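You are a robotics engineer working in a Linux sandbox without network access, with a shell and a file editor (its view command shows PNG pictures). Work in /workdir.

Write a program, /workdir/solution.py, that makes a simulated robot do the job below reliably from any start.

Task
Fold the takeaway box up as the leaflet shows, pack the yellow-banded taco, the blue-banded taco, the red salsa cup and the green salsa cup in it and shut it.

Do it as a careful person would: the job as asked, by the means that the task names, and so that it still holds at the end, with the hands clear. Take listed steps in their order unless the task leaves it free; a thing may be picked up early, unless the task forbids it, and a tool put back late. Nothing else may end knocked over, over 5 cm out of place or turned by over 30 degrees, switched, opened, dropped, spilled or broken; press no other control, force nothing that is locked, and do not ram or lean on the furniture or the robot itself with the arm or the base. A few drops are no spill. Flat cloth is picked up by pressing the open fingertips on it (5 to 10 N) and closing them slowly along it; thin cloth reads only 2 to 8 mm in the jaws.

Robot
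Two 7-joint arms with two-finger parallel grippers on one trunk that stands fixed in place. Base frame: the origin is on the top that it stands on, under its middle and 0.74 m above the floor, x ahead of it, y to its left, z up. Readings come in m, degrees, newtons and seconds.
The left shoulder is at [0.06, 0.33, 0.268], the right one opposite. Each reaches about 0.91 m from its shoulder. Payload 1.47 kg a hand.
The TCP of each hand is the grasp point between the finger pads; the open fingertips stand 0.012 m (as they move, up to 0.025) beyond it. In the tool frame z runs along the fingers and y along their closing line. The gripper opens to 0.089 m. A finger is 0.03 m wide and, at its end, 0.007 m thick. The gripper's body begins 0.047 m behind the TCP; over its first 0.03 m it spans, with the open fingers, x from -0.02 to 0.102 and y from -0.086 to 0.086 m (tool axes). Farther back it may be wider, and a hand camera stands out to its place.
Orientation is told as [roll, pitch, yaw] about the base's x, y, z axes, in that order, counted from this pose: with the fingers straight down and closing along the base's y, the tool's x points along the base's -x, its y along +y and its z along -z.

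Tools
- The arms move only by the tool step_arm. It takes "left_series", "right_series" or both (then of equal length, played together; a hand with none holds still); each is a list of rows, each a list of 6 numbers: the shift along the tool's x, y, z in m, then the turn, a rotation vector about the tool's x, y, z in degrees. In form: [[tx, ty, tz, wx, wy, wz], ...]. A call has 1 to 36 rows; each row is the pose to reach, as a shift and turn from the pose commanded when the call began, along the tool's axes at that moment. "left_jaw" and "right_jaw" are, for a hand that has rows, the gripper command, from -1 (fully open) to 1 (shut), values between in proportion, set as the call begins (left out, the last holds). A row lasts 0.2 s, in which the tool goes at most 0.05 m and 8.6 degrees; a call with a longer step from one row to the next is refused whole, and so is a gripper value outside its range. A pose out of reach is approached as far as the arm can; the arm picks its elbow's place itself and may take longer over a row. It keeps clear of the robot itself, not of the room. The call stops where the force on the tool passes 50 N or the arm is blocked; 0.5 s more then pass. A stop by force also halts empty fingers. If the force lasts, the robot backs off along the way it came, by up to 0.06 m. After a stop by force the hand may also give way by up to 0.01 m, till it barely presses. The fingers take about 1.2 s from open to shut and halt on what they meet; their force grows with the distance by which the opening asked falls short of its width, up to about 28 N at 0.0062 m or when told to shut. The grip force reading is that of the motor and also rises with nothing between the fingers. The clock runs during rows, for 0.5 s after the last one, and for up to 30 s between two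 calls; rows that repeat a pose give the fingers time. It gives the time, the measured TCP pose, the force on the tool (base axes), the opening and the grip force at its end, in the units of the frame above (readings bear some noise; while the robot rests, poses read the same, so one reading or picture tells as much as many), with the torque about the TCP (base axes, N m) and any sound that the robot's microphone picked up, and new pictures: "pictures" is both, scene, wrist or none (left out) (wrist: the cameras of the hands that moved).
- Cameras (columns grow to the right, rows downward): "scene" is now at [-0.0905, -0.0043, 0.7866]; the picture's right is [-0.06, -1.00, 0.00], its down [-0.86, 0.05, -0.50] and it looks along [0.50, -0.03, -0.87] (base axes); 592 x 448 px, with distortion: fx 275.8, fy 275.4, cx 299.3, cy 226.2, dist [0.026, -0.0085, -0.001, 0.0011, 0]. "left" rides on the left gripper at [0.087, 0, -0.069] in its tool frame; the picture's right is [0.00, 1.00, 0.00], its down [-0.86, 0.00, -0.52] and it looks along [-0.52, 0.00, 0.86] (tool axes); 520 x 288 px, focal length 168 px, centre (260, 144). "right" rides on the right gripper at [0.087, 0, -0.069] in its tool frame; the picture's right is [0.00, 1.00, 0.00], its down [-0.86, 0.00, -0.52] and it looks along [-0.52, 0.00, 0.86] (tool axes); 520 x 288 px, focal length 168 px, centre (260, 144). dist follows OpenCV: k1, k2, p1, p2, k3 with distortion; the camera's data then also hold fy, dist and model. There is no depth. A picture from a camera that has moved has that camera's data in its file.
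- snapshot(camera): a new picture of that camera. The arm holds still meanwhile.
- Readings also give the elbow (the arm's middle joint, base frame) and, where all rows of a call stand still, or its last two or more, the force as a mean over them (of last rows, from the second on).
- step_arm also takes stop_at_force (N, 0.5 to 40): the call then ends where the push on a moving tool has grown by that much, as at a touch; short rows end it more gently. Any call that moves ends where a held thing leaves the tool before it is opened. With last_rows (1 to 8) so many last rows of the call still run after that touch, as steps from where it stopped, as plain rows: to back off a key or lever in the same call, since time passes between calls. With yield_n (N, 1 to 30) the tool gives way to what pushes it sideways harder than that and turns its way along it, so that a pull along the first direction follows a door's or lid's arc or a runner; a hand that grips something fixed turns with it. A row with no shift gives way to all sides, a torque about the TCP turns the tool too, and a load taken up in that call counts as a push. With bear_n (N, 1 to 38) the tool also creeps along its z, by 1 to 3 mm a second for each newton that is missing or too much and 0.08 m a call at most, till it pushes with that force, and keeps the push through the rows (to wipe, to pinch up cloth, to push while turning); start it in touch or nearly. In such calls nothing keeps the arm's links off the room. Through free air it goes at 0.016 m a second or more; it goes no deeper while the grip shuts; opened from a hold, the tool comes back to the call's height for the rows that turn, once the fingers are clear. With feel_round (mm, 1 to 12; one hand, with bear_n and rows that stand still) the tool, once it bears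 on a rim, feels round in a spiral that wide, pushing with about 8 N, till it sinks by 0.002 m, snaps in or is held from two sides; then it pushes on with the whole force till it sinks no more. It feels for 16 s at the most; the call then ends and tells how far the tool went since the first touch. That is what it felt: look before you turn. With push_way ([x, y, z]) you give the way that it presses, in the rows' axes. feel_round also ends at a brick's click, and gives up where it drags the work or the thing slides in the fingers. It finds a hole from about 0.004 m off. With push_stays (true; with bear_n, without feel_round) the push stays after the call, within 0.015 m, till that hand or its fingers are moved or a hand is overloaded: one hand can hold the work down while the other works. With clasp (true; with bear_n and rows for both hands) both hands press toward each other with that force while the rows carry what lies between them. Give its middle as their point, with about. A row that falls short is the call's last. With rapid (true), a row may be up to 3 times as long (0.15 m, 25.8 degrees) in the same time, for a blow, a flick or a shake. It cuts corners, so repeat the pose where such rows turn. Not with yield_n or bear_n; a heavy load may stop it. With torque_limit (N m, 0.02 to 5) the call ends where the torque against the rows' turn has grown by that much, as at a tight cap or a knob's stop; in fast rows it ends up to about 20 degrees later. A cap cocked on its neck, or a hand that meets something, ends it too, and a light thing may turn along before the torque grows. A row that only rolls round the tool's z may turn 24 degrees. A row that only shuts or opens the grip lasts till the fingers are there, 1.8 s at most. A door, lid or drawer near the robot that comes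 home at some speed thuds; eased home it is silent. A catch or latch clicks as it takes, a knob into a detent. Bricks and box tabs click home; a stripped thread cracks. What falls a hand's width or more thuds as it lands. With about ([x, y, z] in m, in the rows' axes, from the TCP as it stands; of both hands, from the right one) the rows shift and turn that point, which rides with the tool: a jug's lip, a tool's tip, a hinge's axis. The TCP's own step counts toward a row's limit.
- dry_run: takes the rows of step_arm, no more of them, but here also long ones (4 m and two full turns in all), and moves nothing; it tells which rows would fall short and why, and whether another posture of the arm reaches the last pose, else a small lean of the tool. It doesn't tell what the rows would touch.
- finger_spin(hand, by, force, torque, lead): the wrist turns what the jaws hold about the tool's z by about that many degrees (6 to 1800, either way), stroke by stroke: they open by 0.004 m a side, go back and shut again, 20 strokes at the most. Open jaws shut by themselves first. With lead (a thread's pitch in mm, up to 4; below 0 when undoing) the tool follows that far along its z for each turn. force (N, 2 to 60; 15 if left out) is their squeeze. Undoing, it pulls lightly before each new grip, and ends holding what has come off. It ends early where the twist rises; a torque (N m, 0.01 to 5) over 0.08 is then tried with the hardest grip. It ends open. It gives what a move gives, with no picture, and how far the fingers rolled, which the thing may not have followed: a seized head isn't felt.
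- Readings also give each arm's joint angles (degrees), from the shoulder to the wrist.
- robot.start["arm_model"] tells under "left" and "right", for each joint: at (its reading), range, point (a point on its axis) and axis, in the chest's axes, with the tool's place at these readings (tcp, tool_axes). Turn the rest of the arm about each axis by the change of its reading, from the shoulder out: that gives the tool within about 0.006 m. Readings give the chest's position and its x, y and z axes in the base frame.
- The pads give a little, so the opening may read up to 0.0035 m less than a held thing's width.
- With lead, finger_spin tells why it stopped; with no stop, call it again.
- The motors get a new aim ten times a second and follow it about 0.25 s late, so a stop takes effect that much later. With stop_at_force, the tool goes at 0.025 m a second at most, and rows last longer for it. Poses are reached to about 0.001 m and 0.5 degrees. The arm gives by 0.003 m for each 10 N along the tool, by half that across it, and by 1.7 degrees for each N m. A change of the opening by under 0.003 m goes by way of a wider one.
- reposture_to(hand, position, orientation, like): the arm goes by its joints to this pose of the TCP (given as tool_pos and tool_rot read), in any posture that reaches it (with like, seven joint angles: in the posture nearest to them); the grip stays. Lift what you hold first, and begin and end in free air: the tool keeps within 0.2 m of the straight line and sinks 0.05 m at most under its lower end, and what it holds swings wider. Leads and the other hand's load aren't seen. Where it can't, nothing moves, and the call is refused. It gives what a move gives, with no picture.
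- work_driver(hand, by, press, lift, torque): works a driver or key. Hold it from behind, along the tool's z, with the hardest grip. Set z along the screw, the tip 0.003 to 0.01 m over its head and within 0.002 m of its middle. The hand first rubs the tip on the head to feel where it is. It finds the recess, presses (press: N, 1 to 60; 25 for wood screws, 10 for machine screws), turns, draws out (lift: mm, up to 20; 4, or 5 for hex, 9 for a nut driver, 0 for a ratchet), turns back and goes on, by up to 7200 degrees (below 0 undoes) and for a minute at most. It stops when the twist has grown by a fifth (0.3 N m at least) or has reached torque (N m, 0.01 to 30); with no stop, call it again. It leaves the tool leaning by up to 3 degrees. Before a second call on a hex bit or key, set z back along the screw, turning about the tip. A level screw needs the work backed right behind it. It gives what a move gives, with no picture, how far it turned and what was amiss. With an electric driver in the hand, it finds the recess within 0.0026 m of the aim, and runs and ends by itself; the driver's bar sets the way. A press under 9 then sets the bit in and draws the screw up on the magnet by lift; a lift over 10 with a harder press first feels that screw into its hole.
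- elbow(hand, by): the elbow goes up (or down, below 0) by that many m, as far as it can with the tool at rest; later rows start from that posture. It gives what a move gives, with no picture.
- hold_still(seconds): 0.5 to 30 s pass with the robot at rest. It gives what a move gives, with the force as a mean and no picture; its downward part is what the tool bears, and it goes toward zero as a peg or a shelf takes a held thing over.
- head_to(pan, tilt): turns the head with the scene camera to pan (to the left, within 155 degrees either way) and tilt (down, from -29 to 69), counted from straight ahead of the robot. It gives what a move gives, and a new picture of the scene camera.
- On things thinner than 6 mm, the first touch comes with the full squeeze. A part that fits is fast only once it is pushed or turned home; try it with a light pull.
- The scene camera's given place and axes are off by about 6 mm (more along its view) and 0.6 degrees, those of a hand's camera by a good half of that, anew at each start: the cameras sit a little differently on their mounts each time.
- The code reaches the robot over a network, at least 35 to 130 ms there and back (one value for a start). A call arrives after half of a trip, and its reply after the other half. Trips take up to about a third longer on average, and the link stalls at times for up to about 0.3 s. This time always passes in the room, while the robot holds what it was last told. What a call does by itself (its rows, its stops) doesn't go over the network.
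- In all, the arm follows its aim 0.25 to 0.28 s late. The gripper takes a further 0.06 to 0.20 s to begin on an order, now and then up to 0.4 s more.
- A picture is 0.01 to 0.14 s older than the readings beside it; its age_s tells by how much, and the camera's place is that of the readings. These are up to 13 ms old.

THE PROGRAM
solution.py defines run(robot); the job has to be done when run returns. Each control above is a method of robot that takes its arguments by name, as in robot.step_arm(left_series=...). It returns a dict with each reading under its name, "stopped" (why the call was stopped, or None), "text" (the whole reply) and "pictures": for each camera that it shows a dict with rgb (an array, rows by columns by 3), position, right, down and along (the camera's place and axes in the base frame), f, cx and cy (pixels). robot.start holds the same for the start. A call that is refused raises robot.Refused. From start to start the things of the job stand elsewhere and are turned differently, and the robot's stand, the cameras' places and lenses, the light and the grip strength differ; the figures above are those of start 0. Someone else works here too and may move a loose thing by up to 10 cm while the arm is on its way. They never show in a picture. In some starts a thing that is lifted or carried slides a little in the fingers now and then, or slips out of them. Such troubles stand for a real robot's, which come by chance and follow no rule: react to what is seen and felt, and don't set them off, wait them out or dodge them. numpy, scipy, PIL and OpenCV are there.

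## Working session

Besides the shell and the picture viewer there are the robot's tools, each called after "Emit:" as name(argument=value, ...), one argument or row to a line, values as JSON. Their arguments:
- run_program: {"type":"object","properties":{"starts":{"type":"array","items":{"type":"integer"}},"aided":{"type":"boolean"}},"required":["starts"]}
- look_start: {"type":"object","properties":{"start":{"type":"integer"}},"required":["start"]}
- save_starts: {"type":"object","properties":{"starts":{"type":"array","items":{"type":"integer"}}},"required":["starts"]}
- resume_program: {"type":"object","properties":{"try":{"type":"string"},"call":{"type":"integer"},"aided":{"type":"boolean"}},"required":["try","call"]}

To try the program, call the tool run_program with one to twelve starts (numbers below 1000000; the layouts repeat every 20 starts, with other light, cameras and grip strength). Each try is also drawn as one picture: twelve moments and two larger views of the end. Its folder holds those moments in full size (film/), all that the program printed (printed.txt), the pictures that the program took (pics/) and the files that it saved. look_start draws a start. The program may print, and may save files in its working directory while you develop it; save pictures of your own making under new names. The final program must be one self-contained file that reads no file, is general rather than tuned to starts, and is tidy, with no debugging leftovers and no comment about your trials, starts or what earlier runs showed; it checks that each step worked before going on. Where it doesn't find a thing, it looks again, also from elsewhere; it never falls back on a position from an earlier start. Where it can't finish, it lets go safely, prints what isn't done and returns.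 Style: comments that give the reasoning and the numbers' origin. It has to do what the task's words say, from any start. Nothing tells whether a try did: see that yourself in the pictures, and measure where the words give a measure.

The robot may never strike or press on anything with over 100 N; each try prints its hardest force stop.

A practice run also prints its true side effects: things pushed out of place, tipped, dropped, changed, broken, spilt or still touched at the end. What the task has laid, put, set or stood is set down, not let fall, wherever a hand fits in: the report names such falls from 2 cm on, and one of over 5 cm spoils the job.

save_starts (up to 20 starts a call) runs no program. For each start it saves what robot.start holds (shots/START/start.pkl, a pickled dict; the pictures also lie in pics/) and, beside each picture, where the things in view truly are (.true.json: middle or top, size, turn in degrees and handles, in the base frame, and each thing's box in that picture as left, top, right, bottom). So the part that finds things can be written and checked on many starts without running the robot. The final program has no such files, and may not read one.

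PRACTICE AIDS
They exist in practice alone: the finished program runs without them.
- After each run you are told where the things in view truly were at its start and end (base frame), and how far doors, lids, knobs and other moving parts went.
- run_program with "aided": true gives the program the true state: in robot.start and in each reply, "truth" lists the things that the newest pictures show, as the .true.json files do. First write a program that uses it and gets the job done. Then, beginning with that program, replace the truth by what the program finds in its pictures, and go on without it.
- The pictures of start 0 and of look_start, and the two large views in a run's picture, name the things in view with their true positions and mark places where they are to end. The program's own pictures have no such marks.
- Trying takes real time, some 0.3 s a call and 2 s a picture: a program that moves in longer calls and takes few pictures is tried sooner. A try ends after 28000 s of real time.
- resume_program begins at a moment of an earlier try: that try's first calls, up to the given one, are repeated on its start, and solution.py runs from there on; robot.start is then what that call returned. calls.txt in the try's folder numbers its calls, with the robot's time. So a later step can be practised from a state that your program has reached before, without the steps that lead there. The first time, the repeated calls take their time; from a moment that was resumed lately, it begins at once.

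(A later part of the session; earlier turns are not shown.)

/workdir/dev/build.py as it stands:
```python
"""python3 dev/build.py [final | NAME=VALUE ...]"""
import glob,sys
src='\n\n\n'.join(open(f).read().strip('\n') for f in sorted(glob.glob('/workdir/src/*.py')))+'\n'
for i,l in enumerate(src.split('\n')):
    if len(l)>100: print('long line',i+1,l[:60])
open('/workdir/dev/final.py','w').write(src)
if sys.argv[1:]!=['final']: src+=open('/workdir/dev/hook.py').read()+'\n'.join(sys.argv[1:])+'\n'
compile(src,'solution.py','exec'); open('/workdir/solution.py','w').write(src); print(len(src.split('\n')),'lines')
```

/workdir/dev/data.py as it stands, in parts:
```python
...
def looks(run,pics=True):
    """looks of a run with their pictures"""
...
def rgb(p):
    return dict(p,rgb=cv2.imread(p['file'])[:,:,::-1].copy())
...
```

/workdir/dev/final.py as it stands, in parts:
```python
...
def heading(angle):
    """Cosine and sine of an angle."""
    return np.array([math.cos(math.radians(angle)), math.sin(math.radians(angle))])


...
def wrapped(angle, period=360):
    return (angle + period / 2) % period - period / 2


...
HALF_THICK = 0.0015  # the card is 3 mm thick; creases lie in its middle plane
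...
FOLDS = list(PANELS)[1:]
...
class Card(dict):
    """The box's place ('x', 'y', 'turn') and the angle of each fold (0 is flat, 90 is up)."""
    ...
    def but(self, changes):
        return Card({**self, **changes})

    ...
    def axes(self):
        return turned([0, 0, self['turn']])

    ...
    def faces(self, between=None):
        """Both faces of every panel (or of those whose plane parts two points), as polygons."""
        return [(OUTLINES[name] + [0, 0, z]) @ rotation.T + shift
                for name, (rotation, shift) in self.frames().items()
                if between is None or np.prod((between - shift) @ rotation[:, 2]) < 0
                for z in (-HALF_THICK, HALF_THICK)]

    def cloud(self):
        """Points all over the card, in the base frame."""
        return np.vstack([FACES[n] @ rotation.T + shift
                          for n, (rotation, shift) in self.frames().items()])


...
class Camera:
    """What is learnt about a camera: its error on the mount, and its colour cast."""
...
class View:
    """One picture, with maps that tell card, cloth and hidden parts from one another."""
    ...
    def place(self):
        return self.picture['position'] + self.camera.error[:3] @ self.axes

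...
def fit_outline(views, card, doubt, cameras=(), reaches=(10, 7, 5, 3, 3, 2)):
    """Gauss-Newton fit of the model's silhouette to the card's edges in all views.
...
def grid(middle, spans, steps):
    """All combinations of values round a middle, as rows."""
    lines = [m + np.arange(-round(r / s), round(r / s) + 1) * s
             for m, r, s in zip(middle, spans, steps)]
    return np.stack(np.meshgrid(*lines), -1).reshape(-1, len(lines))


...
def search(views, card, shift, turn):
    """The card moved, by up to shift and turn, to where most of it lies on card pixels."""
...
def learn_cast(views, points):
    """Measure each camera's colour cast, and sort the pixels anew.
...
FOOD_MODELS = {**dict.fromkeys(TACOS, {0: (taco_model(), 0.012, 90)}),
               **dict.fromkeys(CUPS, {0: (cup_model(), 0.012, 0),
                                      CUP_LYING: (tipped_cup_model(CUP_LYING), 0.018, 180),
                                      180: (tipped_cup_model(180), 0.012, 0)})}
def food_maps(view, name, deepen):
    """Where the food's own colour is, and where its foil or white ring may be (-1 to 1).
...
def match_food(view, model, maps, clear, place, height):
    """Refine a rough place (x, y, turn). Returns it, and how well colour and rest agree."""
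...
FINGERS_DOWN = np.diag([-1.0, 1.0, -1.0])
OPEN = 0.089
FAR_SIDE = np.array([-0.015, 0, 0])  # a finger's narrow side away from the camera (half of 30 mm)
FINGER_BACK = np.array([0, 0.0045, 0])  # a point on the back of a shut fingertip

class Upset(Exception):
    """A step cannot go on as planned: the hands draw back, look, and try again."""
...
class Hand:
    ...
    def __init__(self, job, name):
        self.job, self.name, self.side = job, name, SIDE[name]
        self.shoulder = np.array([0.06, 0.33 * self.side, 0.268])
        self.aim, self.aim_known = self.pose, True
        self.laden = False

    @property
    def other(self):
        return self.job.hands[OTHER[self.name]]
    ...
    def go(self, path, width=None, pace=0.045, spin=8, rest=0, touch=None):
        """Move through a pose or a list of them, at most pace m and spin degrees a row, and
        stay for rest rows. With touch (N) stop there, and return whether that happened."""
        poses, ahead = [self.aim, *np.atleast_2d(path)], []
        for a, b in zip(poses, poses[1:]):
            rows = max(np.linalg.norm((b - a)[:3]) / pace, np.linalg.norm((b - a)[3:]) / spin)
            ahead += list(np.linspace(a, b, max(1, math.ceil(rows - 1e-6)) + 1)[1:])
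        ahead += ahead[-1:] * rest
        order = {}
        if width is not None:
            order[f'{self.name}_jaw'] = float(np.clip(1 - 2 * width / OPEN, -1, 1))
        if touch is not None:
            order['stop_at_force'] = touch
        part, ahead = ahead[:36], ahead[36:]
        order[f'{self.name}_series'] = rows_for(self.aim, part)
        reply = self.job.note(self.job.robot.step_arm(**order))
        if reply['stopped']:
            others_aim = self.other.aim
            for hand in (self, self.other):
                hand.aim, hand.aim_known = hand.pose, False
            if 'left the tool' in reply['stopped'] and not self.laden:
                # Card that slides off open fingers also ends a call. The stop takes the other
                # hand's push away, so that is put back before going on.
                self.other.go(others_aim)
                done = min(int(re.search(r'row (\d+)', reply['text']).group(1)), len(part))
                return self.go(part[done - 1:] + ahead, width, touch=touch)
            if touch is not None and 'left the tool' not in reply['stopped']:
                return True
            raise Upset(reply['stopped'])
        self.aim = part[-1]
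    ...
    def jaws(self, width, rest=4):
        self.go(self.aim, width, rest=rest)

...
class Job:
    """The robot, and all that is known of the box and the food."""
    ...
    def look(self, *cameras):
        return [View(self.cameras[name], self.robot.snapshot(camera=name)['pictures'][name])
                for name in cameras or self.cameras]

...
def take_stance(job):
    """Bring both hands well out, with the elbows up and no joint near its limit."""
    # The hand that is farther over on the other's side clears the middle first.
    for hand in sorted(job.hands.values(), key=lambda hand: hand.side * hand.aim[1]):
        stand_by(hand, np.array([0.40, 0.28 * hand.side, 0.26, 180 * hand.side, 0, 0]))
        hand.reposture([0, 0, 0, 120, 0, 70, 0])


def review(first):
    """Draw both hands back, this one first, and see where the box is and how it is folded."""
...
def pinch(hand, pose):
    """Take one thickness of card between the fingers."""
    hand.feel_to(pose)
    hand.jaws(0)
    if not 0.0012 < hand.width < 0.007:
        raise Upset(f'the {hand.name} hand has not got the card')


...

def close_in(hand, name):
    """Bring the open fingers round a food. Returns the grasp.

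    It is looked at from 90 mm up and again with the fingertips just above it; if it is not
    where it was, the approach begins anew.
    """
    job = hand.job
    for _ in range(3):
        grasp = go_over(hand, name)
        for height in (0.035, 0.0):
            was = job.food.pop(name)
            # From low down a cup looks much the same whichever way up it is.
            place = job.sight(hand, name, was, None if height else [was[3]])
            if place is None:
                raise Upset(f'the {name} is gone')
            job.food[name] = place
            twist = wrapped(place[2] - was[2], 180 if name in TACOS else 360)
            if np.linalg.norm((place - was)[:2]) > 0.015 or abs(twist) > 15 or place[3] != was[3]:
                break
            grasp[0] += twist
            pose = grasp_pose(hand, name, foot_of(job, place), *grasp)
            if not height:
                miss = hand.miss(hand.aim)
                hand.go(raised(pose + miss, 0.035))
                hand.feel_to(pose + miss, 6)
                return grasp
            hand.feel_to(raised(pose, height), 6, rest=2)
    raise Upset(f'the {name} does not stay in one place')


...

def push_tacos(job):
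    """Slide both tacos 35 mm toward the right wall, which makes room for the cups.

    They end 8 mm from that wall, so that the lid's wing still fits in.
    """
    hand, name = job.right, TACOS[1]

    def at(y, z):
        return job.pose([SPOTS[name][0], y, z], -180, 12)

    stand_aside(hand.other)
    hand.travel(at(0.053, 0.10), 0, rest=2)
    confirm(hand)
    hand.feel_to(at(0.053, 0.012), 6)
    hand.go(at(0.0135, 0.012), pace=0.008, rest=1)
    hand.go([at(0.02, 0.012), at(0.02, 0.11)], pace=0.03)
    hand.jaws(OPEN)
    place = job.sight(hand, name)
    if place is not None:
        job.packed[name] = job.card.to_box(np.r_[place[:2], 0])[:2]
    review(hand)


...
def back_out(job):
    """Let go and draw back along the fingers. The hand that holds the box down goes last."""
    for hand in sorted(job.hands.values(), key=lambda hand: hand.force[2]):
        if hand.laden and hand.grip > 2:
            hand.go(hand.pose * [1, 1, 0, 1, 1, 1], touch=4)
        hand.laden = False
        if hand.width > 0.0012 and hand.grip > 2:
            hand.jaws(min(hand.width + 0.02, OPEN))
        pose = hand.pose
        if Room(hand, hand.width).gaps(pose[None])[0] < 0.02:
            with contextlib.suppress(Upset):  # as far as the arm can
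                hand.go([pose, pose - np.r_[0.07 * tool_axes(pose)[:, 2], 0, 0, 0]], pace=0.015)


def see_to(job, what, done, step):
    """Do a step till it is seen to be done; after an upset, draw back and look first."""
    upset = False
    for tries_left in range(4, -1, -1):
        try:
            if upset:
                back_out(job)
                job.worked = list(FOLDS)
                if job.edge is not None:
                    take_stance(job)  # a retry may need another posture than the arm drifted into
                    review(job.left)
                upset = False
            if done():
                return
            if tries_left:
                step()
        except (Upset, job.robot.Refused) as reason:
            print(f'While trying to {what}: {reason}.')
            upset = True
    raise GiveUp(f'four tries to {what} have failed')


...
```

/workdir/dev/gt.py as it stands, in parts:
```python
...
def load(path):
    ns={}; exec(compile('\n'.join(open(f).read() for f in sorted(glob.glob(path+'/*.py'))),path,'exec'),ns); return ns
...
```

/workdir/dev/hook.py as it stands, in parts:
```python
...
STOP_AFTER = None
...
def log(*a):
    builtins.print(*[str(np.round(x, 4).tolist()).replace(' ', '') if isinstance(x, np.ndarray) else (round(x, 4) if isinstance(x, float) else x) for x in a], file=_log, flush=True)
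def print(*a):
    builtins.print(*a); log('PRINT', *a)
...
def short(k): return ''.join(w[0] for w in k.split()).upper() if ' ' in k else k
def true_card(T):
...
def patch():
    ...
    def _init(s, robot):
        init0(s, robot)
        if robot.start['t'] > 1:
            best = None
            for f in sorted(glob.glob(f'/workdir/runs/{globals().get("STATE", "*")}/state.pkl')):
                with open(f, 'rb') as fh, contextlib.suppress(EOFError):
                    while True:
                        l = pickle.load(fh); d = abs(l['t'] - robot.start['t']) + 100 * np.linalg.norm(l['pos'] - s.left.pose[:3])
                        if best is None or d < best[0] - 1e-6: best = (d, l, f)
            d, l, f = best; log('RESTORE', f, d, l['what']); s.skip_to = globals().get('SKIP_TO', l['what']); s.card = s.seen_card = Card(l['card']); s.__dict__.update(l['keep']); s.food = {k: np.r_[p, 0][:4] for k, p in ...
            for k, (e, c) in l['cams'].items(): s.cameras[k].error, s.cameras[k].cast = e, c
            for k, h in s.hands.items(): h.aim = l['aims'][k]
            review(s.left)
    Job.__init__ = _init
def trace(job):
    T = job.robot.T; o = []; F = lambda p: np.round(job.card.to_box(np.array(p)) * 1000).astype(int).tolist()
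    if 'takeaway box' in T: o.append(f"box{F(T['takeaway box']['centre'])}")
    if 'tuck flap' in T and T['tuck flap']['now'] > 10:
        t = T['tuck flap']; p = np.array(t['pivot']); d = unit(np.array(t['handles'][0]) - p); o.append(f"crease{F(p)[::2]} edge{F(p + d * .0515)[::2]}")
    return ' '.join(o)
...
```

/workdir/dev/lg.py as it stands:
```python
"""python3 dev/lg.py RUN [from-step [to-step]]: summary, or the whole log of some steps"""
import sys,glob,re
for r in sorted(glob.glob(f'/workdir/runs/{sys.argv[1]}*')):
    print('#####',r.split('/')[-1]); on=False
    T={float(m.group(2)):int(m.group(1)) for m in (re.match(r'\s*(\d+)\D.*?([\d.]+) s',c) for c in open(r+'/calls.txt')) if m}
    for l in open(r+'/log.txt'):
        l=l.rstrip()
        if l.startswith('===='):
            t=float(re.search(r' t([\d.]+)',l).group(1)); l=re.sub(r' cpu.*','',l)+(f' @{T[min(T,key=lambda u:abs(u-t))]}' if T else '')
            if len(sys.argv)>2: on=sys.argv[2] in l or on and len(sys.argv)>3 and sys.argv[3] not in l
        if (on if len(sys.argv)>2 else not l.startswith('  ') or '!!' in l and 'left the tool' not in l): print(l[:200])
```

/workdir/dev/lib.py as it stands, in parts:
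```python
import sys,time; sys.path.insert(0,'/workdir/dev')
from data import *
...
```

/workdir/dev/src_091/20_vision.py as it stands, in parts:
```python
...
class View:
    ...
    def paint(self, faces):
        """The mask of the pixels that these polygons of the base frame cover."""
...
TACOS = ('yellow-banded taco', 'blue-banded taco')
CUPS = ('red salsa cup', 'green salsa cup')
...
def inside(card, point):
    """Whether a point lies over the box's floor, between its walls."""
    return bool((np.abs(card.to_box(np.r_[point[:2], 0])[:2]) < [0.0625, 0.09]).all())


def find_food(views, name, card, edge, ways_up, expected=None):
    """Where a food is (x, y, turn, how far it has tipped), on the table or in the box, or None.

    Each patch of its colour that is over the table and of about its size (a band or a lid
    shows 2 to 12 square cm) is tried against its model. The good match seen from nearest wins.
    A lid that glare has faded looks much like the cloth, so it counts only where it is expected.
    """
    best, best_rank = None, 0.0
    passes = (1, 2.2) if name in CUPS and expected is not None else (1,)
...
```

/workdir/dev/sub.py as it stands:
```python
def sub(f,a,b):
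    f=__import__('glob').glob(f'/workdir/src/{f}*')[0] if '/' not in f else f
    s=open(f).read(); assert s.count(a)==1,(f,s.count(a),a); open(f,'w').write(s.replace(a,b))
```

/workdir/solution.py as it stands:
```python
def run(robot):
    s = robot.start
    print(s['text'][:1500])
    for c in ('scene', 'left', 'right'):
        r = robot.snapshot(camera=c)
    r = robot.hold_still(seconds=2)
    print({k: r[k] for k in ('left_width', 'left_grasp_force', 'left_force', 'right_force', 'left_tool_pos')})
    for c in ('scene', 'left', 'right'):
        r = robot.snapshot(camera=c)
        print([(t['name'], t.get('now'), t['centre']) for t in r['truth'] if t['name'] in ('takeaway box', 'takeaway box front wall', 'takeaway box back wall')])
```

View /tmp/a.png

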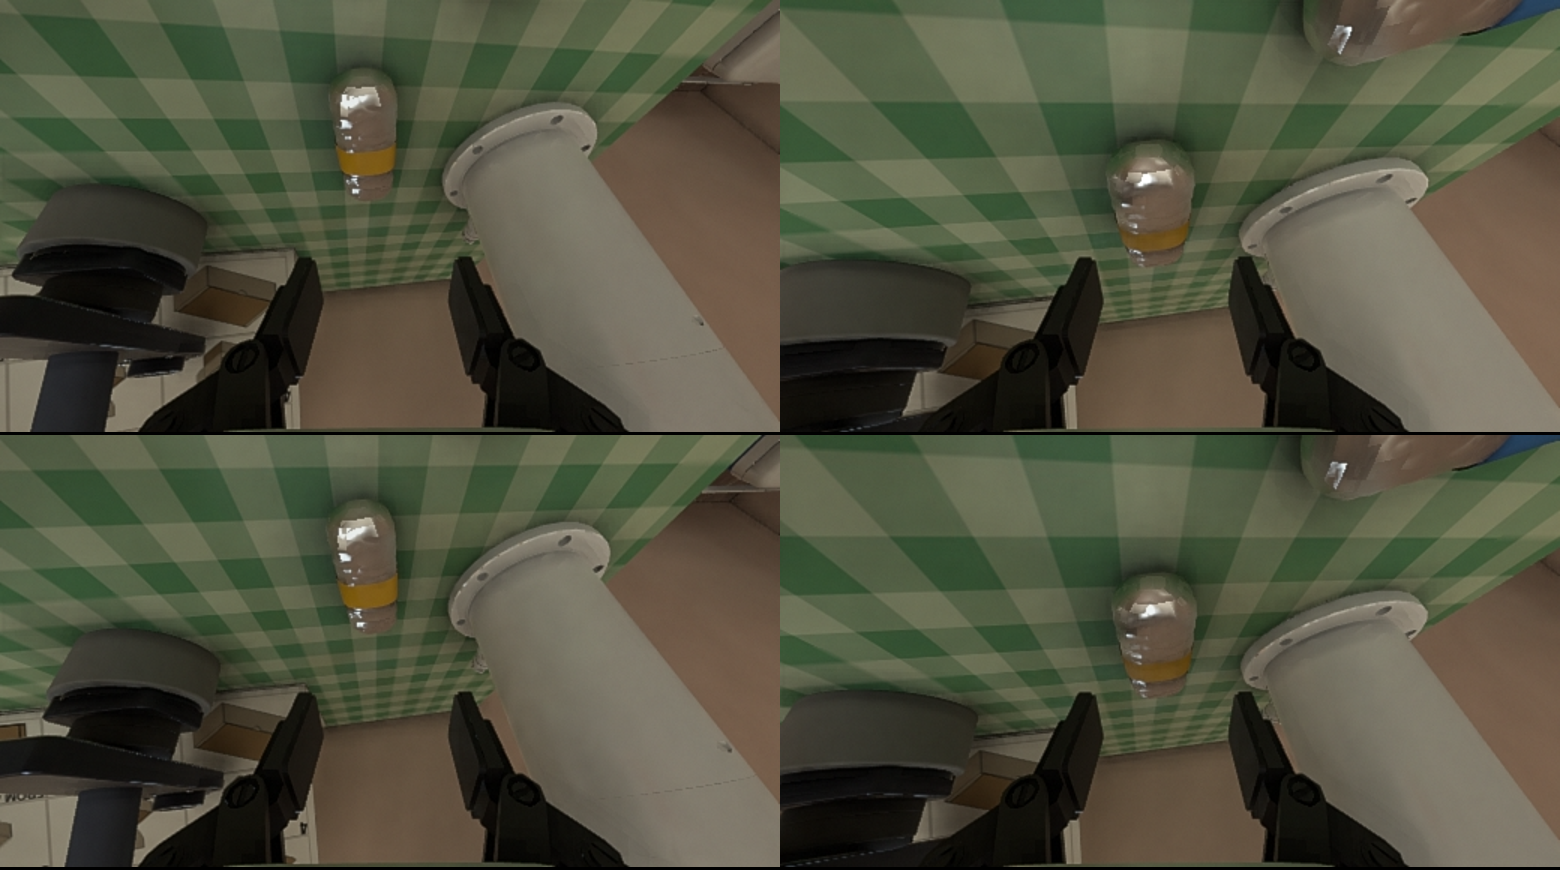

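```bash
cd /workdir; cat dev/lib.py | head -40; cat > dev/why.py <<'E'
"""why.py RUN PIC NAME: candidates of find_food in a picture of a try without a log"""
import sys,json,glob,importlib.util,numpy as np,cv2,math
from PIL import Image
sys.path.insert(0,'/workdir/dev')
import final as S
def pic(f):
    p=json.load(open(f.replace('.png','.json'))); p['rgb']=np.array(Image.open(f).convert('RGB')); return p
def cams(run):
    C={k:S.Camera(.0035,.35) for k in('scene','left','right')}
    fs=sorted(glob.glob(f'/workdir/runs/{run}/pics/*.png'))[4:14]
    V=[S.View(C[f.split('_')[-1][:-4]],pic(f)) for f in fs]
    S.learn_cast(V[:3],S.grid((0.22,0,0),(0.12,0.3,0),(0.005,0.005,1)))
    card=S.search(V[:3],S.Card({'x':.25}),.21,75); V=[S.View(v.camera,v.picture) for v in V]
    S.learn_cast(V,card.cloud()); card,a=S.fit_outline(V,card,{'x':.02,'y':.02,'turn':6},list(C.values()))
    return C
run,name=sys.argv[1],[n for n in S.TACOS+S.CUPS if n.startswith(sys.argv[2])][0]
C=cams(run)
for q in sys.argv[3:]:
    f=glob.glob(f'/workdir/runs/{run}/pics/{q}_*.png')[0]; view=S.View(C[f.split('_')[-1][:-4]],pic(f))
    maps=S.food_maps(view,name,1); _,_,st,mid=cv2.connectedComponentsWithStats((maps[0]>0).astype(np.uint8))
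    for px,m in zip(st[1:,4],mid[1:]):
        if px<15: continue
        ray=view.ray(m); pt=view.place+ray*(.027-view.place[2])/min(ray[2],-1e-3); d=(pt-view.place)@view.axes[2]
        area=px*(d/view.focal[0])**2*(ray@view.axes[2])
        if abs(pt[1])>.65 or not -.15<pt[0]<.45: continue
        pl,sc=S.match_food(view,S.FOOD_MODELS[name][0],maps,np.ones(view.red.shape,np.float32),[*pt[:2],0],0)
        print(q,'px',px,'at',m.round(),'ray z',ray[2].round(3),'pt',pt.round(3),'area cm2',round(area*1e4,1),'place',pl.round(3),'scores',sc.round(2))
E
python3 dev/why.py 092_start1000 yel 385 387 404 406; for s in 1001 1009; do ls runs/092_start$s/pics | grep png | awk -F_ '$1>355 && $1<420' | tr '\n' ' '; echo; done
```

```text
import sys,time; sys.path.insert(0,'/workdir/dev')
from data import *
exec(compile(open('/workdir/dev/final.py').read(),'final','exec'))
385 px 513 at [245. 108.] ray z -0.685 pt [ 0.095 -0.198  0.027] area cm2 4.8 place [ 0.093 -0.198  4.   ] scores [0.63 0.85]
387 px 312 at [254. 159.] ray z -0.433 pt [ 0.095 -0.201  0.027] area cm2 2.0 place [ 0.093 -0.199  4.   ] scores [0.15 0.83]
404 px 530 at [246. 106.] ray z -0.69 pt [ 0.095 -0.198  0.027] area cm2 4.9 place [ 0.093 -0.198  4.   ] scores [0.66 0.83]
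406 px 277 at [258. 156.] ray z -0.449 pt [ 0.095 -0.203  0.027] area cm2 1.9 place [ 0.094 -0.199  4.   ] scores [0.01 0.81]
358_scene.png 359_left.png 360_right.png 364_right.png 366_right.png 374_scene.png 375_left.png 376_right.png 381_right.png 383_right.png 395_right.png 398_right.png 404_right.png 405_scene.png 413_right.png 417_scene.png 418_left.png 419_right.png 
364_scene.png 365_left.png 366_right.png 370_right.png 372_right.png 380_scene.png 381_left.png 382_right.png 386_right.png 388_right.png 394_right.png 395_scene.png 403_right.png 407_scene.png 408_left.png 409_right.png 413_right.png 415_right.png 
```

```bash
cd /workdir; cat >> dev/why.py <<'E'
        x,y=m.round().astype(int); print('    red',view.red[y-6:y+7:2,x].round(2),'warm',view.warm[y-6:y+7:2,x].round(2),'light',view.light[y,x].round(2),'rgb',view.rgb[y,x],'cast',view.camera.cast.round(2))
E
python3 dev/why.py 092_start1000 yel 385 387 406; python3 dev/why.py 092_start1001 yel 364 366 381 383;  python3 dev/why.py 092_start1009 yel 370 372 386 388
python3 - <<'E'
from PIL import Image
fs=['1001/pics/366','1001/pics/383','1009/pics/372','1009/pics/388']
W=Image.new('RGB',(1040,580))
for i,f in enumerate(fs): W.paste(Image.open('runs/092_start'+f+'_right.png').convert('RGB'),(520*(i%2),290*(i//2)))
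W.save('/tmp/a.png')
E
```

```text
385 px 513 at [245. 108.] ray z -0.685 pt [ 0.095 -0.198  0.027] area cm2 4.8 place [ 0.093 -0.198  4.   ] scores [0.63 0.85]
    red [0.32 0.36 0.36 0.35 0.36 0.35 0.35] warm [0.94 1.23 1.21 1.22 1.26 1.28 1.27] light 1.31 rgb [124.  90.  25.] cast [-0.04 -0.02]
387 px 312 at [254. 159.] ray z -0.433 pt [ 0.095 -0.201  0.027] area cm2 2.0 place [ 0.093 -0.199  4.   ] scores [0.15 0.83]
    red [0.26 0.33 0.35 0.34 0.32 0.32 0.32] warm [0.37 0.71 0.98 0.99 0.95 0.92 0.71] light 1.08 rgb [108.  79.  28.] cast [-0.04 -0.02]
406 px 277 at [258. 156.] ray z -0.449 pt [ 0.095 -0.203  0.027] area cm2 1.9 place [ 0.094 -0.199  4.   ] scores [0.01 0.81]
    red [0.28 0.36 0.36 0.34 0.32 0.32 0.3 ] warm [0.41 0.88 1.04 0.98 0.94 0.88 0.66] light 1.08 rgb [100.  73.  26.] cast [-0.04 -0.02]
364 px 559 at [259. 105.] ray z -0.691 pt [ 0.145 -0.189  0.027] area cm2 4.8 place [  0.145  -0.189 -68.   ] scores [0.64 0.83]
    red [0.27 0.29 0.29 0.28 0.28 0.28 0.28] warm [1.05 1.43 1.43 1.45 1.46 1.48 1.44] light 1.5 rgb [180. 140.  32.] cast [-0.04 -0.06]
366 px 127 at [253. 187.] ray z -0.287 pt [ 0.163 -0.262  0.027] area cm2 1.6 place [  0.163  -0.264 -69.   ] scores [0.39 0.54]
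    red [0.21 0.23 0.26 0.28 0.26 0.26 0.19] warm [0.2  0.32 0.8  1.3  0.97 0.57 0.21] light 1.46 rgb [169. 132.  35.] cast [-0.04 -0.06]
381 px 519 at [263. 148.] ray z -0.995 pt [ 0.164 -0.264  0.027] area cm2 7.3 place [  0.163  -0.264 -68.   ] scores [0.61 0.89]
    red [0.28 0.28 0.27 0.27 0.28 0.27 0.28] warm [1.37 1.39 1.37 1.36 1.37 1.35 1.31] light 1.48 rgb [207. 163.  43.] cast [-0.04 -0.06]
383 px 992 at [259. 142.] ray z -0.992 pt [ 0.163 -0.265  0.027] area cm2 7.4 place [  0.163  -0.264 -69.   ] scores [0.73 0.87]
    red [0.27 0.27 0.28 0.28 0.28 0.28 0.28] warm [1.42 1.43 1.4  1.38 1.37 1.38 1.35] light 1.34 rgb [184. 144.  36.] cast [-0.04 -0.06]
370 px 508 at [252. 122.] ray z -0.81 pt [ 0.269 -0.341  0.027] area cm2 5.6 place [  0.268  -0.342 -65.   ] scores [0.58 0.89]
    red [0.28 0.29 0.29 0.29 0.29 0.29 0.29] warm [1.05 1.29 1.31 1.31 1.28 1.29 1.25] light 1.56 rgb [210. 160.  44.] cast [-0.02 -0.08]
372 px 225 at [222. 180.] ray z -0.555 pt [ 0.285 -0.303  0.027] area cm2 1.9 place [  0.297  -0.29  -68.   ] scores [-0.08  0.56]
    red [0.18 0.31 0.3  0.3  0.3  0.3  0.29] warm [0.29 0.98 1.2  1.24 1.33 1.28 1.  ] light 1.33 rgb [197. 149.  46.] cast [-0.02 -0.08]
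372 px 19 at [195. 178.] ray z -0.539 pt [ 0.31  -0.294  0.027] area cm2 0.2 place [  0.297  -0.29  -68.   ] scores [-0.09  0.57]
    red [0.06 0.16 0.22 0.27 0.34 0.24 0.07] warm [0.09 0.26 0.65 0.98 1.28 0.7  0.3 ] light 1.04 rgb [153. 117.  43.] cast [-0.02 -0.08]
386 px 499 at [252. 122.] ray z -0.809 pt [ 0.297 -0.294  0.027] area cm2 5.5 place [  0.297  -0.293 -64.   ] scores [0.56 0.89]
    red [0.27 0.28 0.28 0.28 0.28 0.29 0.28] warm [1.13 1.26 1.29 1.28 1.28 1.28 1.26] light 1.43 rgb [209. 160.  46.] cast [-0.02 -0.08]
388 px 633 at [256. 161.] ray z -0.654 pt [ 0.297 -0.294  0.027] area cm2 4.3 place [  0.296  -0.293 -65.   ] scores [0.57 0.88]
    red [0.31 0.32 0.31 0.31 0.31 0.31 0.31] warm [0.99 1.3  1.31 1.29 1.31 1.31 1.32] light 1.24 rgb [184. 137.  39.] cast [-0.02 -0.08]
```

View /tmp/a.png

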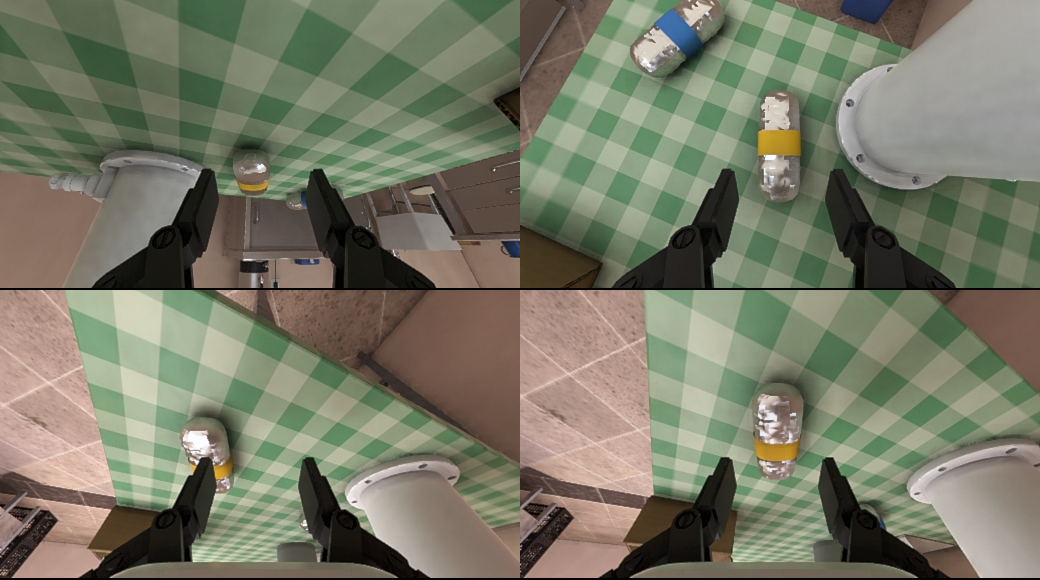

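```bash
cd /workdir; python3 - <<'E'
import sys; sys.path.insert(0,'dev')
from sub import sub
s=open('src/20_vision.py').read()
i=s.index('def find_food(')
s=s[:i]+'''def patches(view, colour, edge):
    """Middle and pixel count of each patch of a colour that is over the table and of about a
    food's size: a band or a lid shows 2 to 12 square cm."""
    _, _, stats, middles = cv2.connectedComponentsWithStats((colour > 0).astype(np.uint8))
    for pixels, middle in zip(stats[1:, cv2.CC_STAT_AREA], middles[1:]):
        if pixels < 15:
            continue
        ray = view.ray(middle)
        point = view.place + ray * (0.027 - view.place[2]) / min(ray[2], -1e-3)
        depth = (point - view.place) @ view.axes[2]
        area = pixels * (depth / view.focal[0]) ** 2 * (ray @ view.axes[2])
        on_table = -0.15 < point[0] < edge + 0.04 and abs(point[1]) < 0.65
        # A ray flatter than 25 degrees may pass over the table to things beyond it.
        if ray[2] < -0.42 and on_table and 0.00012 < area < 0.0016:
            yield point, pixels


def find_food(views, name, card, edge, ways_up, expected=None):
    """Where a food is (x, y, turn, how far it has tipped), on the table or in the box, or None.

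    Each patch of its colour is tried against its model; the good match seen from nearest wins.
    Two weaker signs count only where the food is expected: a lid that glare has faded, and a
    taco's foil with little of its band, which is thin and dull when seen from its end.
    """
    best, best_rank = None, 0.0
    passes = (1, 2.2) if name in CUPS and expected is not None else (1,)
    for view, deepen in itertools.product(views, passes):
        maps = food_maps(view, name, deepen)
        leads = [(point, pixels, [0.35 * deepen, 0.15 * deepen])
                 for point, pixels in patches(view, maps[0], edge)
                 if deepen == 1 or np.linalg.norm(point[:2] - expected[:2]) < 0.02]
        if name in TACOS and expected is not None:
            leads.append((np.r_[expected[:2], 0.027], 1, [-0.3, 0.65]))
        for point, pixels, least in leads:
            clear = 1 - view.paint(card.faces(between=(view.place, point))).astype(np.float32)
            for tipped in ways_up:
                place, scores = match_food(view, FOOD_MODELS[name][tipped], maps, clear,
                                           [*point[:2], 0], 2 * HALF_THICK * inside(card, point))
                rank = scores.mean() ** 3 * math.sqrt(pixels)
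                if (scores > least).all() and rank > best_rank:
                    best, best_rank = np.r_[place, tipped], rank
    return best
'''
open('src/20_vision.py','w').write(s)
sub('30', """OPEN = 0.089
""", """OPEN = 0.089
EMPTY = 0.0012  # shut fingers that read less than this hold nothing; on card they read 3 mm
""")
sub('30', """        self.laden = False

    @property
    def other""", """        self.laden = self.pinching = False  # whether it holds a food, or the card

    @property
    def other""")
sub('30', """        poses, ahead = [self.aim, *np.atleast_2d(path)], []
""", """        if any(hand.pinching and hand.width < EMPTY for hand in (self, self.other)):
            raise Upset('the card has slipped out')
        poses, ahead = [self.aim, *np.atleast_2d(path)], []
""")
sub('30', """        if width is not None:
            order[""", """        if width is not None:
            self.pinching = False
            order[""")
sub('30', """            if 'left the tool' in reply['stopped'] and not self.laden:
""", """            holding = self.laden or self.pinching or self.other.pinching
            if 'left the tool' in reply['stopped'] and not holding:
""")
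sub('60', """    if not 0.0012 < hand.width < 0.007:
        raise Upset(f'the {hand.name} hand has not got the card')
""", """    if not EMPTY < hand.width < 0.007:
        raise Upset(f'the {hand.name} hand has not got the card')
    hand.pinching = True
""")
sub('90', '''goes last."""
''', '''goes last."""
    job.left.pinching = job.right.pinching = False
''')
sub('90', "if hand.width > 0.0012 and hand.grip > 2:", "if hand.width > EMPTY and hand.grip > 2:")
sub('90', "for tries_left in range(4, -1, -1):", "for tries_left in range(6, -1, -1):")
sub('90', "four tries to", "six tries to")
E
python3 dev/build.py final; cat dev/ft.py | head -50; cat dev/data.py | head -60
```

```text
2041 lines
"""food regression over saved looks: python3 dev/ft.py RUNGLOB..."""
import sys; sys.path.insert(0,'/workdir/dev')
from lib import *
from multiprocessing import Pool
cv2.setNumThreads(1)
ANY=int(os.environ.get('ANY',0))
def one(run):
    out=[]; n=0; known={}
    for l in looks(run):
        for t in l['truth']: known[t['name']]=t
        if l['edge'] is None or not l['kind'].startswith(('review','_sight','look_for')): continue
        V=[]
        for c,p in l['pics'].items():
            cam=Camera(0,0); cam.error,cam.cast=l['cams'][c]; V.append(View(cam,rgb(p)))
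        for name in CUPS:
            t=known.get(name)
            if name in l['packed']: continue
            exp=None
            if l['kind'].startswith('_sight'):
                if t is None or np.linalg.norm(V[0].place[:2]-t['centre'][:2])>.15 or name in l['food'] and l['food'][name][1]>.1 and False: continue
                exp=np.array(t['centre'])
            r=find_food(V,name,Card(l['card']),l['edge'],FOOD_MODELS[name] if ANY else [0],exp); n+=1
            if r is None:
                if exp is not None: out.append(f"{l['t']} {l['kind']} {name[:3]} MISSED")
            elif t is None or np.linalg.norm(r[:2]-t['centre'][:2])>.006 or abs(r[3]-t['tilt'])>20:
                out.append(f"{l['t']} {l['kind']} {name[:3]} {r.round(3)} true {t and t['centre']} {t and t['tilt']}")
    return run,n,out
if __name__=='__main__':
    R=[r for g in sys.argv[1:] for r in sorted(glob.glob(f'/workdir/runs/{g}*'))]
    for run,n,out in Pool(2).imap(one,R):
        print(run.split('/')[-1],n,len(out)); print(*['   '+o+'\n' for o in out[:5]],end='',flush=True)
import pickle,glob,json,os,numpy as np,cv2
def stream(f):
    out=[]
    with open(f,'rb') as fh:
        while True:
            try: out.append(pickle.load(fh))
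            except EOFError: return out
def looks(run,pics=True):
    """looks of a run with their pictures"""
    d=run if '/' in run else f'/workdir/runs/{run}'
    L=stream(d+'/looks.pkl')
    if not pics: return L
    J=[(f,json.load(open(f))) for f in sorted(glob.glob(d+'/pics/*.json')) if 'true' not in f]
    out=[]; used=set()
    for l in L:
        ok=True
        for c,p in l['pics'].items():
            m=[f for f,j in J if c in os.path.basename(f) and f not in used and np.abs(np.array(j['position'])-p['position']).max()<6e-5 and abs(j.get('age_s',0)-p.get('age_s',0))<1e-3]
            if not m: ok=False; break
            used.add(m[0]); p['file']=m[0].replace('.json','.png')
        if ok: out.append(l)
    return out
def rgb(p):
    return dict(p,rgb=cv2.imread(p['file'])[:,:,::-1].copy())
def sheet(ims,out,cols,scale=1):
    ims=[cv2.resize(i,None,fx=scale,fy=scale,interpolation=cv2.INTER_AREA if scale<1 else cv2.INTER_CUBIC) for i in ims]
    h=max(i.shape[0] for i in ims); w=max(i.shape[1] for i in ims); S=np.zeros((h*((len(ims)+cols-1)//cols),w*cols,3),np.uint8)
    for k,i in enumerate(ims): S[k//cols*h:k//cols*h+i.shape[0],k%cols*w:k%cols*w+i.shape[1]]=i if i.ndim==3 else i[...,None]
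    cv2.imwrite(out,S[:,:,::-1])
```

```bash
cd /workdir; cat > dev/tt.py <<'E'
"""taco regression over saved close looks"""
import sys; sys.path.insert(0,'/workdir/dev')
from lib import *
from multiprocessing import Pool
cv2.setNumThreads(1)
def one(run):
    out=[]; n=0; rng=np.random.default_rng(1); errs=[]
    for l in looks(run):
        if not l['kind'].startswith(('_sight','close_in','put_in','push_tacos')): continue
        T={t['name']:t for t in l['truth']}
        (c,p),=l['pics'].items(); cam=Camera(0,0); cam.error,cam.cast=l['cams'][c]; V=[View(cam,rgb(p))]
        for name in TACOS:
            t=T.get(name)
            if t is None or np.linalg.norm(V[0].place[:2]-t['centre'][:2])>.17: continue
            c0=np.array(t['centre'])
            cases=[(name,c0,1)]+[(name,c0+np.r_[rng.uniform(.015,.1)*heading(a),0],0) for a in (t['yaw'],t['yaw']+180,*rng.uniform(0,360,2))]+[(TACOS[1-TACOS.index(name)],c0,0)]
            for nm,exp,right in cases:
                r=find_food(V,nm,Card(l['card']),l['edge'],[0],exp); n+=1; u=T.get(nm)
                if r is None:
                    if right and name not in l['packed'] and name not in l['food']: out.append(f"{l['t']} {nm[:3]} MISSED")
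                elif u is None or np.linalg.norm(r[:2]-u['centre'][:2])>.006 or abs(wrapped(r[2]-u['yaw'],180))>6:
                    r0=find_food(V,nm,Card(l['card']),l['edge'],[0])
                    if r0 is None or np.abs(r0-r).max()>1e-6: out.append(f"{l['t']} {nm[:3]} right{right} {r.round(3)} true {u and u['centre']} {u and u['yaw']} without {None if r0 is None else r0.round(3)}")
    return run,n,out
if __name__=='__main__':
    R=[r for g in sys.argv[1:] for r in sorted(glob.glob(f'/workdir/runs/{g}*'))]
    for run,n,out in Pool(2).imap(one,R):
        print(run.split('/')[-1],n,len(out)); print(*['   '+o+'\n' for o in out[:4]],end='',flush=True)
E
timeout 560 python3 dev/tt.py 091 089
cat >> dev/why.py <<'E'
    print(q,'FOUND',S.find_food([view],name,S.Card({'x':.344}),.406,[0],np.array([.093,-.197,5,0])))
E
python3 dev/why.py 092_start1000 yel 387 406 425 444 | grep FOUND
```

```text
091_start302 84 0
091_start305 126 0
091_start306 78 0
091_start308 114 0
091_start309 78 0
091_start310 90 0
091_start311 90 0
091_start315 78 1
   766.5 yel MISSED
091_start317 78 0
091_start319 90 0
091_start330 90 0
091_start350 90 0
089_start201 78 1
   800.2 yel MISSED
089_start203 84 0
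089_start204 78 0
089_start209 78 0
089_start210 90 0
089_start212 90 0
089_start215 78 0
089_start216 78 0
089_start220 90 1
   740.1 yel MISSED
089_start225 114 0
089_start226 72 0
089_start231 84 0
387 FOUND [ 0.0935 -0.199   5.      0.    ]
406 FOUND [ 0.094 -0.199  4.     0.   ]
425 FOUND [ 0.094 -0.199  5.     0.   ]
444 FOUND [ 0.0935 -0.199   5.      0.    ]
```

```bash
cd /workdir; python3 - <<'E'
s=open('dev/hook.py').read()
s=s.replace("""            review(s.left)
    Job.__init__""","""            if 'AFTER_RESTORE' in globals(): AFTER_RESTORE(s)
            else: review(s.left)
    Job.__init__""")
open('dev/hook.py','w').write(s)
E
cat > dev/exp_slip.py <<'E'
STATE='093_start1005'; SKIP_TO='crease the back wall'; STOP_AFTER='raise the back wall'
def AFTER_RESTORE(job):
    job.card = job.seen_card = job.card.but({'x': .377, 'y': .019, 'turn': 0})
    for h in job.hands.values(): h.aim, h.aim_known = h.pose, False
    if job.left.width > .002:
        job.left.jaws(.012, 2); job.left.jaws(0, 3)
    def tell(tag):
        job.look(); c = true_card(job.robot.T); log(tag, {short(k): round(v) for k, v in c.items() if k in FOLDS and abs(v) > 1}, trace(job))
    tell('SLIPPED'); back_out(job); tell('OUT'); job.worked = list(FOLDS); take_stance(job); review(job.left); tell('SEEN')
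E
python3 dev/build.py "$(cat dev/exp_slip.py)"; python3 dev/lg.py 091_start315 "pack the yellow" "pack the blue" | grep -E "SIGHT|FOOD|GRASP|set_down" | cut -c1-150
```

```text
2184 lines
FOOD yel[-2,-2]y2 blu? red[2,0] gre[0,0]
GRASP yel [0.203,-0.377,23.0,0.0] [23.0,28.0,0.0,0.0]
SIGHT yel [-2.0,-2.0,-1.0,0.0,0.0]
SIGHT yel [-1.0,-2.0,-1.0,0.0,0.0]
  set_down:4F t760 R[-6,-41,30] e[-1,0,1] F[0,0,-1] w38.1 g6
  set_down:5 t761 R[-6,-41,13] e[-1,0,1] F[0,0,-1] w38.1 g6
  set_down:7J t763 R[-5,-40,14] e[-1,0,1] F[0,1,1] w45.6 g0
  set_down:8 t764 R[-6,-41,104] e[-2,0,0] F[1,0,0] w45.6 g0
SIGHT yel None
FOOD yelIN[-2,-42,17]y-0t0 blu? red[2,0] gre[0,-1]
```

Emit:
resume_program(
  try="092_start1005",
  call=79,
  aided=true,
)

```text
start 1005: the program ran to its end; ended at 417 s after 115 calls; force stops 0; side effects: none; picture: runs/095_start1005/film.png
truly, at the start (base frame, m): takeaway box middle [0.25, 0.051, 0.002], turned 86.0 degrees; yellow-banded taco middle [0.077, -0.144, 0.014], turned 110.0 degrees; takeaway box inside top [0.246, 0.051, 0.003], turned 86.0 degrees; blue-banded taco middle [0.208, -0.247, 0.014], turned -72.0 degrees; red salsa cup middle [0.276, 0.365, 0.015], turned 160.0 degrees; green salsa cup middle [0.314, 0.476, 0.015], turned 38.0 degrees; takeaway box left front ear middle [0.333, -0.079, 0.002], turned to -0.0 degrees (shut 90.0, open 0.0); takeaway box front wall middle [0.343, 0.044, 0.002], turned to 0.0 degrees (shut 90.0, open 0.0); takeaway box left outer wall middle [0.241, -0.076, 0.002], turned to 0.0 degrees (shut 90.0, open 0.0); takeaway box left wall top middle [0.238, -0.108, 0.002], turned to 0.0 degrees (shut 90.0, open 0.0); takeaway box left inner wall middle [0.236, -0.14, 0.002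], turned to 0.0 degrees (shut 90.0, open 0.0); takeaway box right front ear middle [0.351, 0.167, 0.002], turned to -0.0 degrees (shut 90.0, open 0.0); takeaway box left back ear middle [0.15, -0.065, 0.002], turned to 0.0 degrees (shut 90.0, open 0.0); takeaway box right outer wall middle [0.26, 0.178, 0.002], turned to 0.0 degrees (shut 90.0, open 0.0); takeaway box back wall middle [0.157, 0.058, 0.002], turned to -0.0 degrees (shut 90.0, open 0.0); takeaway box right wall top middle [0.262, 0.21, 0.002], turned to 0.0 degrees (shut 90.0, open 0.0)
truly, at the end (base frame, m): takeaway box middle [0.38, 0.017, 0.002], turned 89.0 degrees; yellow-banded taco middle [0.077, -0.144, 0.014], turned 110.0 degrees; takeaway box inside top [0.376, 0.017, 0.003], turned 89.0 degrees; blue-banded taco middle [0.208, -0.247, 0.014], turned -72.0 degrees; red salsa cup middle [0.276, 0.365, 0.015], turned 160.0 degrees; green salsa cup middle [0.314, 0.476, 0.015], turned 38.0 degrees; takeaway box right lid wing middle [0.314, 0.127, 0.124], turned to 0.1 degrees (shut 90.0, open 0.0); takeaway box left lid wing middle [0.31, -0.09, 0.124], turned to 1.3 degrees (shut 90.0, open 0.0); takeaway box left front ear middle [0.455, -0.105, 0.029], turned to -27.7 degrees (shut 90.0, open 0.0); takeaway box right front ear middle [0.46, 0.135, 0.029], turned to -27.7 degrees (shut 90.0, open 0.0); takeaway box right inner wall middle [0.383, 0.196, 0.029], turned to 1.4 degrees (shut 90.0, open 0.0); takeaway box left inner wall middle [0.376, -0.161, 0.029], turned to 1.2 degrees (shut 90.0, open 0.0); takeaway box right wall top middle [0.383, 0.176, 0.005], turned to 49.3 degrees (shut 90.0, open 0.0); takeaway box left wall top middle [0.376, -0.142, 0.004], turned to 50.4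 degrees (shut 90.0, open 0.0); takeaway box left outer wall middle [0.377, -0.11, 0.002], turned to 0.0 degrees (shut 90.0, open 0.0); takeaway box tuck flap middle [0.31, 0.019, 0.21], turned to -0.0 degrees (shut 90.0, open 0.0)
truly, parts that move: takeaway box left front ear turns from 90 (shut) to 0 (open) degrees: -0 at the start, -27.8 to -0 on the way, -27.7 at the end; takeaway box front wall turns from 90 (shut) to 0 (open) degrees: 0 at the start, 0 to 96.8 on the way, 88.5 at the end; takeaway box left outer wall turns from 90 (shut) to 0 (open) degrees: 0 at the start, 0 to 0.9 on the way, 0 at the end; takeaway box left wall top turns from 90 (shut) to 0 (open) degrees: 0 at the start, 0 to 95 on the way, 50.4 at the end; takeaway box left inner wall turns from 90 (shut) to 0 (open) degrees: 0 at the start, 0 to 10.3 on the way, 1.2 at the end; takeaway box right front ear turns from 90 (shut) to 0 (open) degrees: -0 at the start, -27.8 to -0 on the way, -27.7 at the end; takeaway box left back ear turns from 90 (shut) to 0 (open) degrees: 0 at the start, -28.6 to 0.6 on the way, -12.9 at the end; takeaway box right outer wall turns from 90 (shut) to 0 (open) degrees: 0 at the start, -0.1 to 0.3 on the way, 0.3 at the end
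```

Emit:
resume_program(
  try="093_start1005",
  call=87,
  aided=true,
)

```text
start 1005: the program crashed; ended at 222 s after 27 calls; force stops 0; side effects: none; picture: runs/096_start1005/film.png
truly, at the start (base frame, m): takeaway box middle [0.25, 0.051, 0.002], turned 86.0 degrees; yellow-banded taco middle [0.077, -0.144, 0.014], turned 110.0 degrees; takeaway box inside top [0.246, 0.051, 0.003], turned 86.0 degrees; blue-banded taco middle [0.208, -0.247, 0.014], turned -72.0 degrees; red salsa cup middle [0.276, 0.365, 0.015], turned 160.0 degrees; green salsa cup middle [0.314, 0.476, 0.015], turned 38.0 degrees; takeaway box left front ear middle [0.333, -0.079, 0.002], turned to -0.0 degrees (shut 90.0, open 0.0); takeaway box front wall middle [0.343, 0.044, 0.002], turned to 0.0 degrees (shut 90.0, open 0.0); takeaway box left outer wall middle [0.241, -0.076, 0.002], turned to 0.0 degrees (shut 90.0, open 0.0); takeaway box left wall top middle [0.238, -0.108, 0.002], turned to 0.0 degrees (shut 90.0, open 0.0); takeaway box left inner wall middle [0.236, -0.14, 0.002], turned to 0.0 degrees (shut 90.0, open 0.0); takeaway box right front ear middle [0.351, 0.167, 0.002], turned to -0.0 degrees (shut 90.0, open 0.0); takeaway box left back ear middle [0.15, -0.065, 0.002], turned to 0.0 degrees (shut 90.0, open 0.0); takeaway box right outer wall middle [0.26, 0.178, 0.002], turned to 0.0 degrees (shut 90.0, open 0.0); takeaway box back wall middle [0.157, 0.058, 0.002], turned to -0.0 degrees (shut 90.0, open 0.0); takeaway box right wall top middle [0.262, 0.21, 0.002], turned to 0.0 degrees (shut 90.0, open 0.0)
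truly, at the end (base frame, m): takeaway box middle [0.37, 0.019, 0.027], turned 90.0 degrees; yellow-banded taco middle [0.077, -0.144, 0.014], turned 110.0 degrees; takeaway box inside top [0.366, 0.019, 0.027], turned 90.0 degrees; blue-banded taco middle [0.208, -0.247, 0.014], turned -72.0 degrees; red salsa cup middle [0.276, 0.365, 0.015], turned 160.0 degrees; green salsa cup middle [0.314, 0.476, 0.015], turned 38.0 degrees; takeaway box left front ear middle [0.433, -0.101, 0.083], turned to -27.6 degrees (shut 90.0, open 0.0); takeaway box right front ear middle [0.433, 0.14, 0.083], turned to -27.6 degrees (shut 90.0, open 0.0); takeaway box left inner wall middle [0.369, -0.172, 0.028], turned to -0.0 degrees (shut 90.0, open 0.0); takeaway box right inner wall middle [0.37, 0.211, 0.028], turned to -0.0 degrees (shut 90.0, open 0.0); takeaway box left wall top middle [0.37, -0.14, 0.028], turned to -0.0 degrees (shut 90.0, open 0.0); takeaway box right wall top middle [0.37, 0.179, 0.028], turned to -0.0 degrees (shut 90.0, open 0.0); takeaway box left outer wall middle [0.37, -0.108, 0.028], turned to 0.4 degrees (shut 90.0, open 0.0); takeaway box right outer wall middle [0.37, 0.147, 0.027], turned to 0.0 degrees (shut 90.0, open 0.0); takeaway box front wall middle [0.42, 0.019, 0.08], turned to 84.0 degrees (shut 90.0, open 0.0); takeaway box right back ear middle [0.283, 0.143, 0.002], turned to 0.1 degrees (shut 90.0, open 0.0)
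truly, parts that move: takeaway box left front ear turns from 90 (shut) to 0 (open) degrees: -0 at the start, -53 to -0 on the way, -27.6 at the end; takeaway box front wall turns from 90 (shut) to 0 (open) degrees: 0 at the start, 0 to 153.1 on the way, 84 at the end; takeaway box left outer wall turns from 90 (shut) to 0 (open) degrees: 0 at the start, 0 to 0.4 on the way, 0.4 at the end; takeaway box left wall top turns from 90 (shut) to 0 (open) degrees: 0 at the start, 0 to 0 on the way, -0 at the end; takeaway box left inner wall turns from 90 (shut) to 0 (open) degrees: 0 at the start, 0 to 0 on the way, -0 at the end; takeaway box right front ear turns from 90 (shut) to 0 (open) degrees: -0 at the start, -53 to -0 on the way, -27.6 at the end; takeaway box left back ear turns from 90 (shut) to 0 (open) degrees: 0 at the start, 0 to 0.1 on the way, 0.1 at the end; takeaway box right outer wall turns from 90 (shut) to 0 (open) degrees: 0 at the start, 0 to 0.1 on the way, 0 at the end
Traceback (most recent call last):
  File "solution.py", line 2173, in run
    with contextlib.suppress(SystemExit): run0(Spy(robot))
                                          ~~~~^^^^^^^^^^^^
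  File "solution.py", line 2030, in run
    job = Job(robot)
  File "solution.py", line 2162, in _init
    if 'AFTER_RESTORE' in globals(): AFTER_RESTORE(s)
                                     ~~~~~~~~~~~~~^^^
  File "solution.py", line 2183, in AFTER_RESTORE
    tell('SLIPPED'); back_out(job); tell('OUT'); job.worked = list(FOLDS); take_stance(job); review(job.left); tell('SEEN')
                                                                                             ~~~~~~^^^^^^^^^^
  File "solution.py", line 2118, in _review
    review0(h); compare(h.job, 'REVIEW')
    ~~~~~~~^^^
  File "solution.py", line 1051, in review
    raise GiveUp('the box cannot be made out')
<run_path>.GiveUp: the box cannot be made out
```

```bash
cd /workdir; python3 dev/lg.py 095; python3 dev/lg.py 096
```

```text
##### 095_start1005
RESTORE /workdir/runs/093_start1005/state.pkl 62.1266 crease the back wall
SLIPPED {'front': 91, 'LFE': -28} box[-1, 1, 2]
OUT {'front': 91, 'LFE': -28} box[-1, 1, 2]
REVIEW t197.9 at[0.375,0.021,-0] err[-1.4,0.9,-0.2] fit0.98 front=91 LFE=-28 RFE=-28
SEEN {'LFE': -28, 'RFE': -28, 'front': 91} box[1, -1, 2]
==== crease the back wall t197.9 @96
REVIEW t266.2 at[0.375,0.022,-1] err[-0.7,0.1,-0.2] fit0.96 front=89 back=33 LFE=-28 RFE=-28
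==== crease the right rim t266.2 @129
REVIEW t312.6 at[0.377,0.022,-2] err[-0.1,0.9,-0.1] fit0.96 front=89 back=33 LFE=-28 RR=53 RFE=-27
==== crease the left rim t312.6 @150
REVIEW t358.0 at[0.376,0.020,-2] err[-0.7,0.4,-0.2] fit0.96 front=89 back=33 LR=51 LFE=-28 RR=54 RFE=-28
==== raise the back wall t358.0 @170
REVIEW t416.6 at[0.379,0.017,-1] err[-1.1,0.3,-0.5] fit0.92 front=89 back=88 LR=51 LFE=-28 LBE=-13 RR=53 RFE=-28 RBE=-14
END cpu27 real246
##### 096_start1005
RESTORE /workdir/runs/093_start1005/state.pkl 68.3705 crease the back wall
SLIPPED {'back': 23, 'front': 84, 'LFE': -28} box[-6, 2, 27]
OUT {'front': 84, 'back': 23, 'LFE': -28} box[-7, 0, 27]
```

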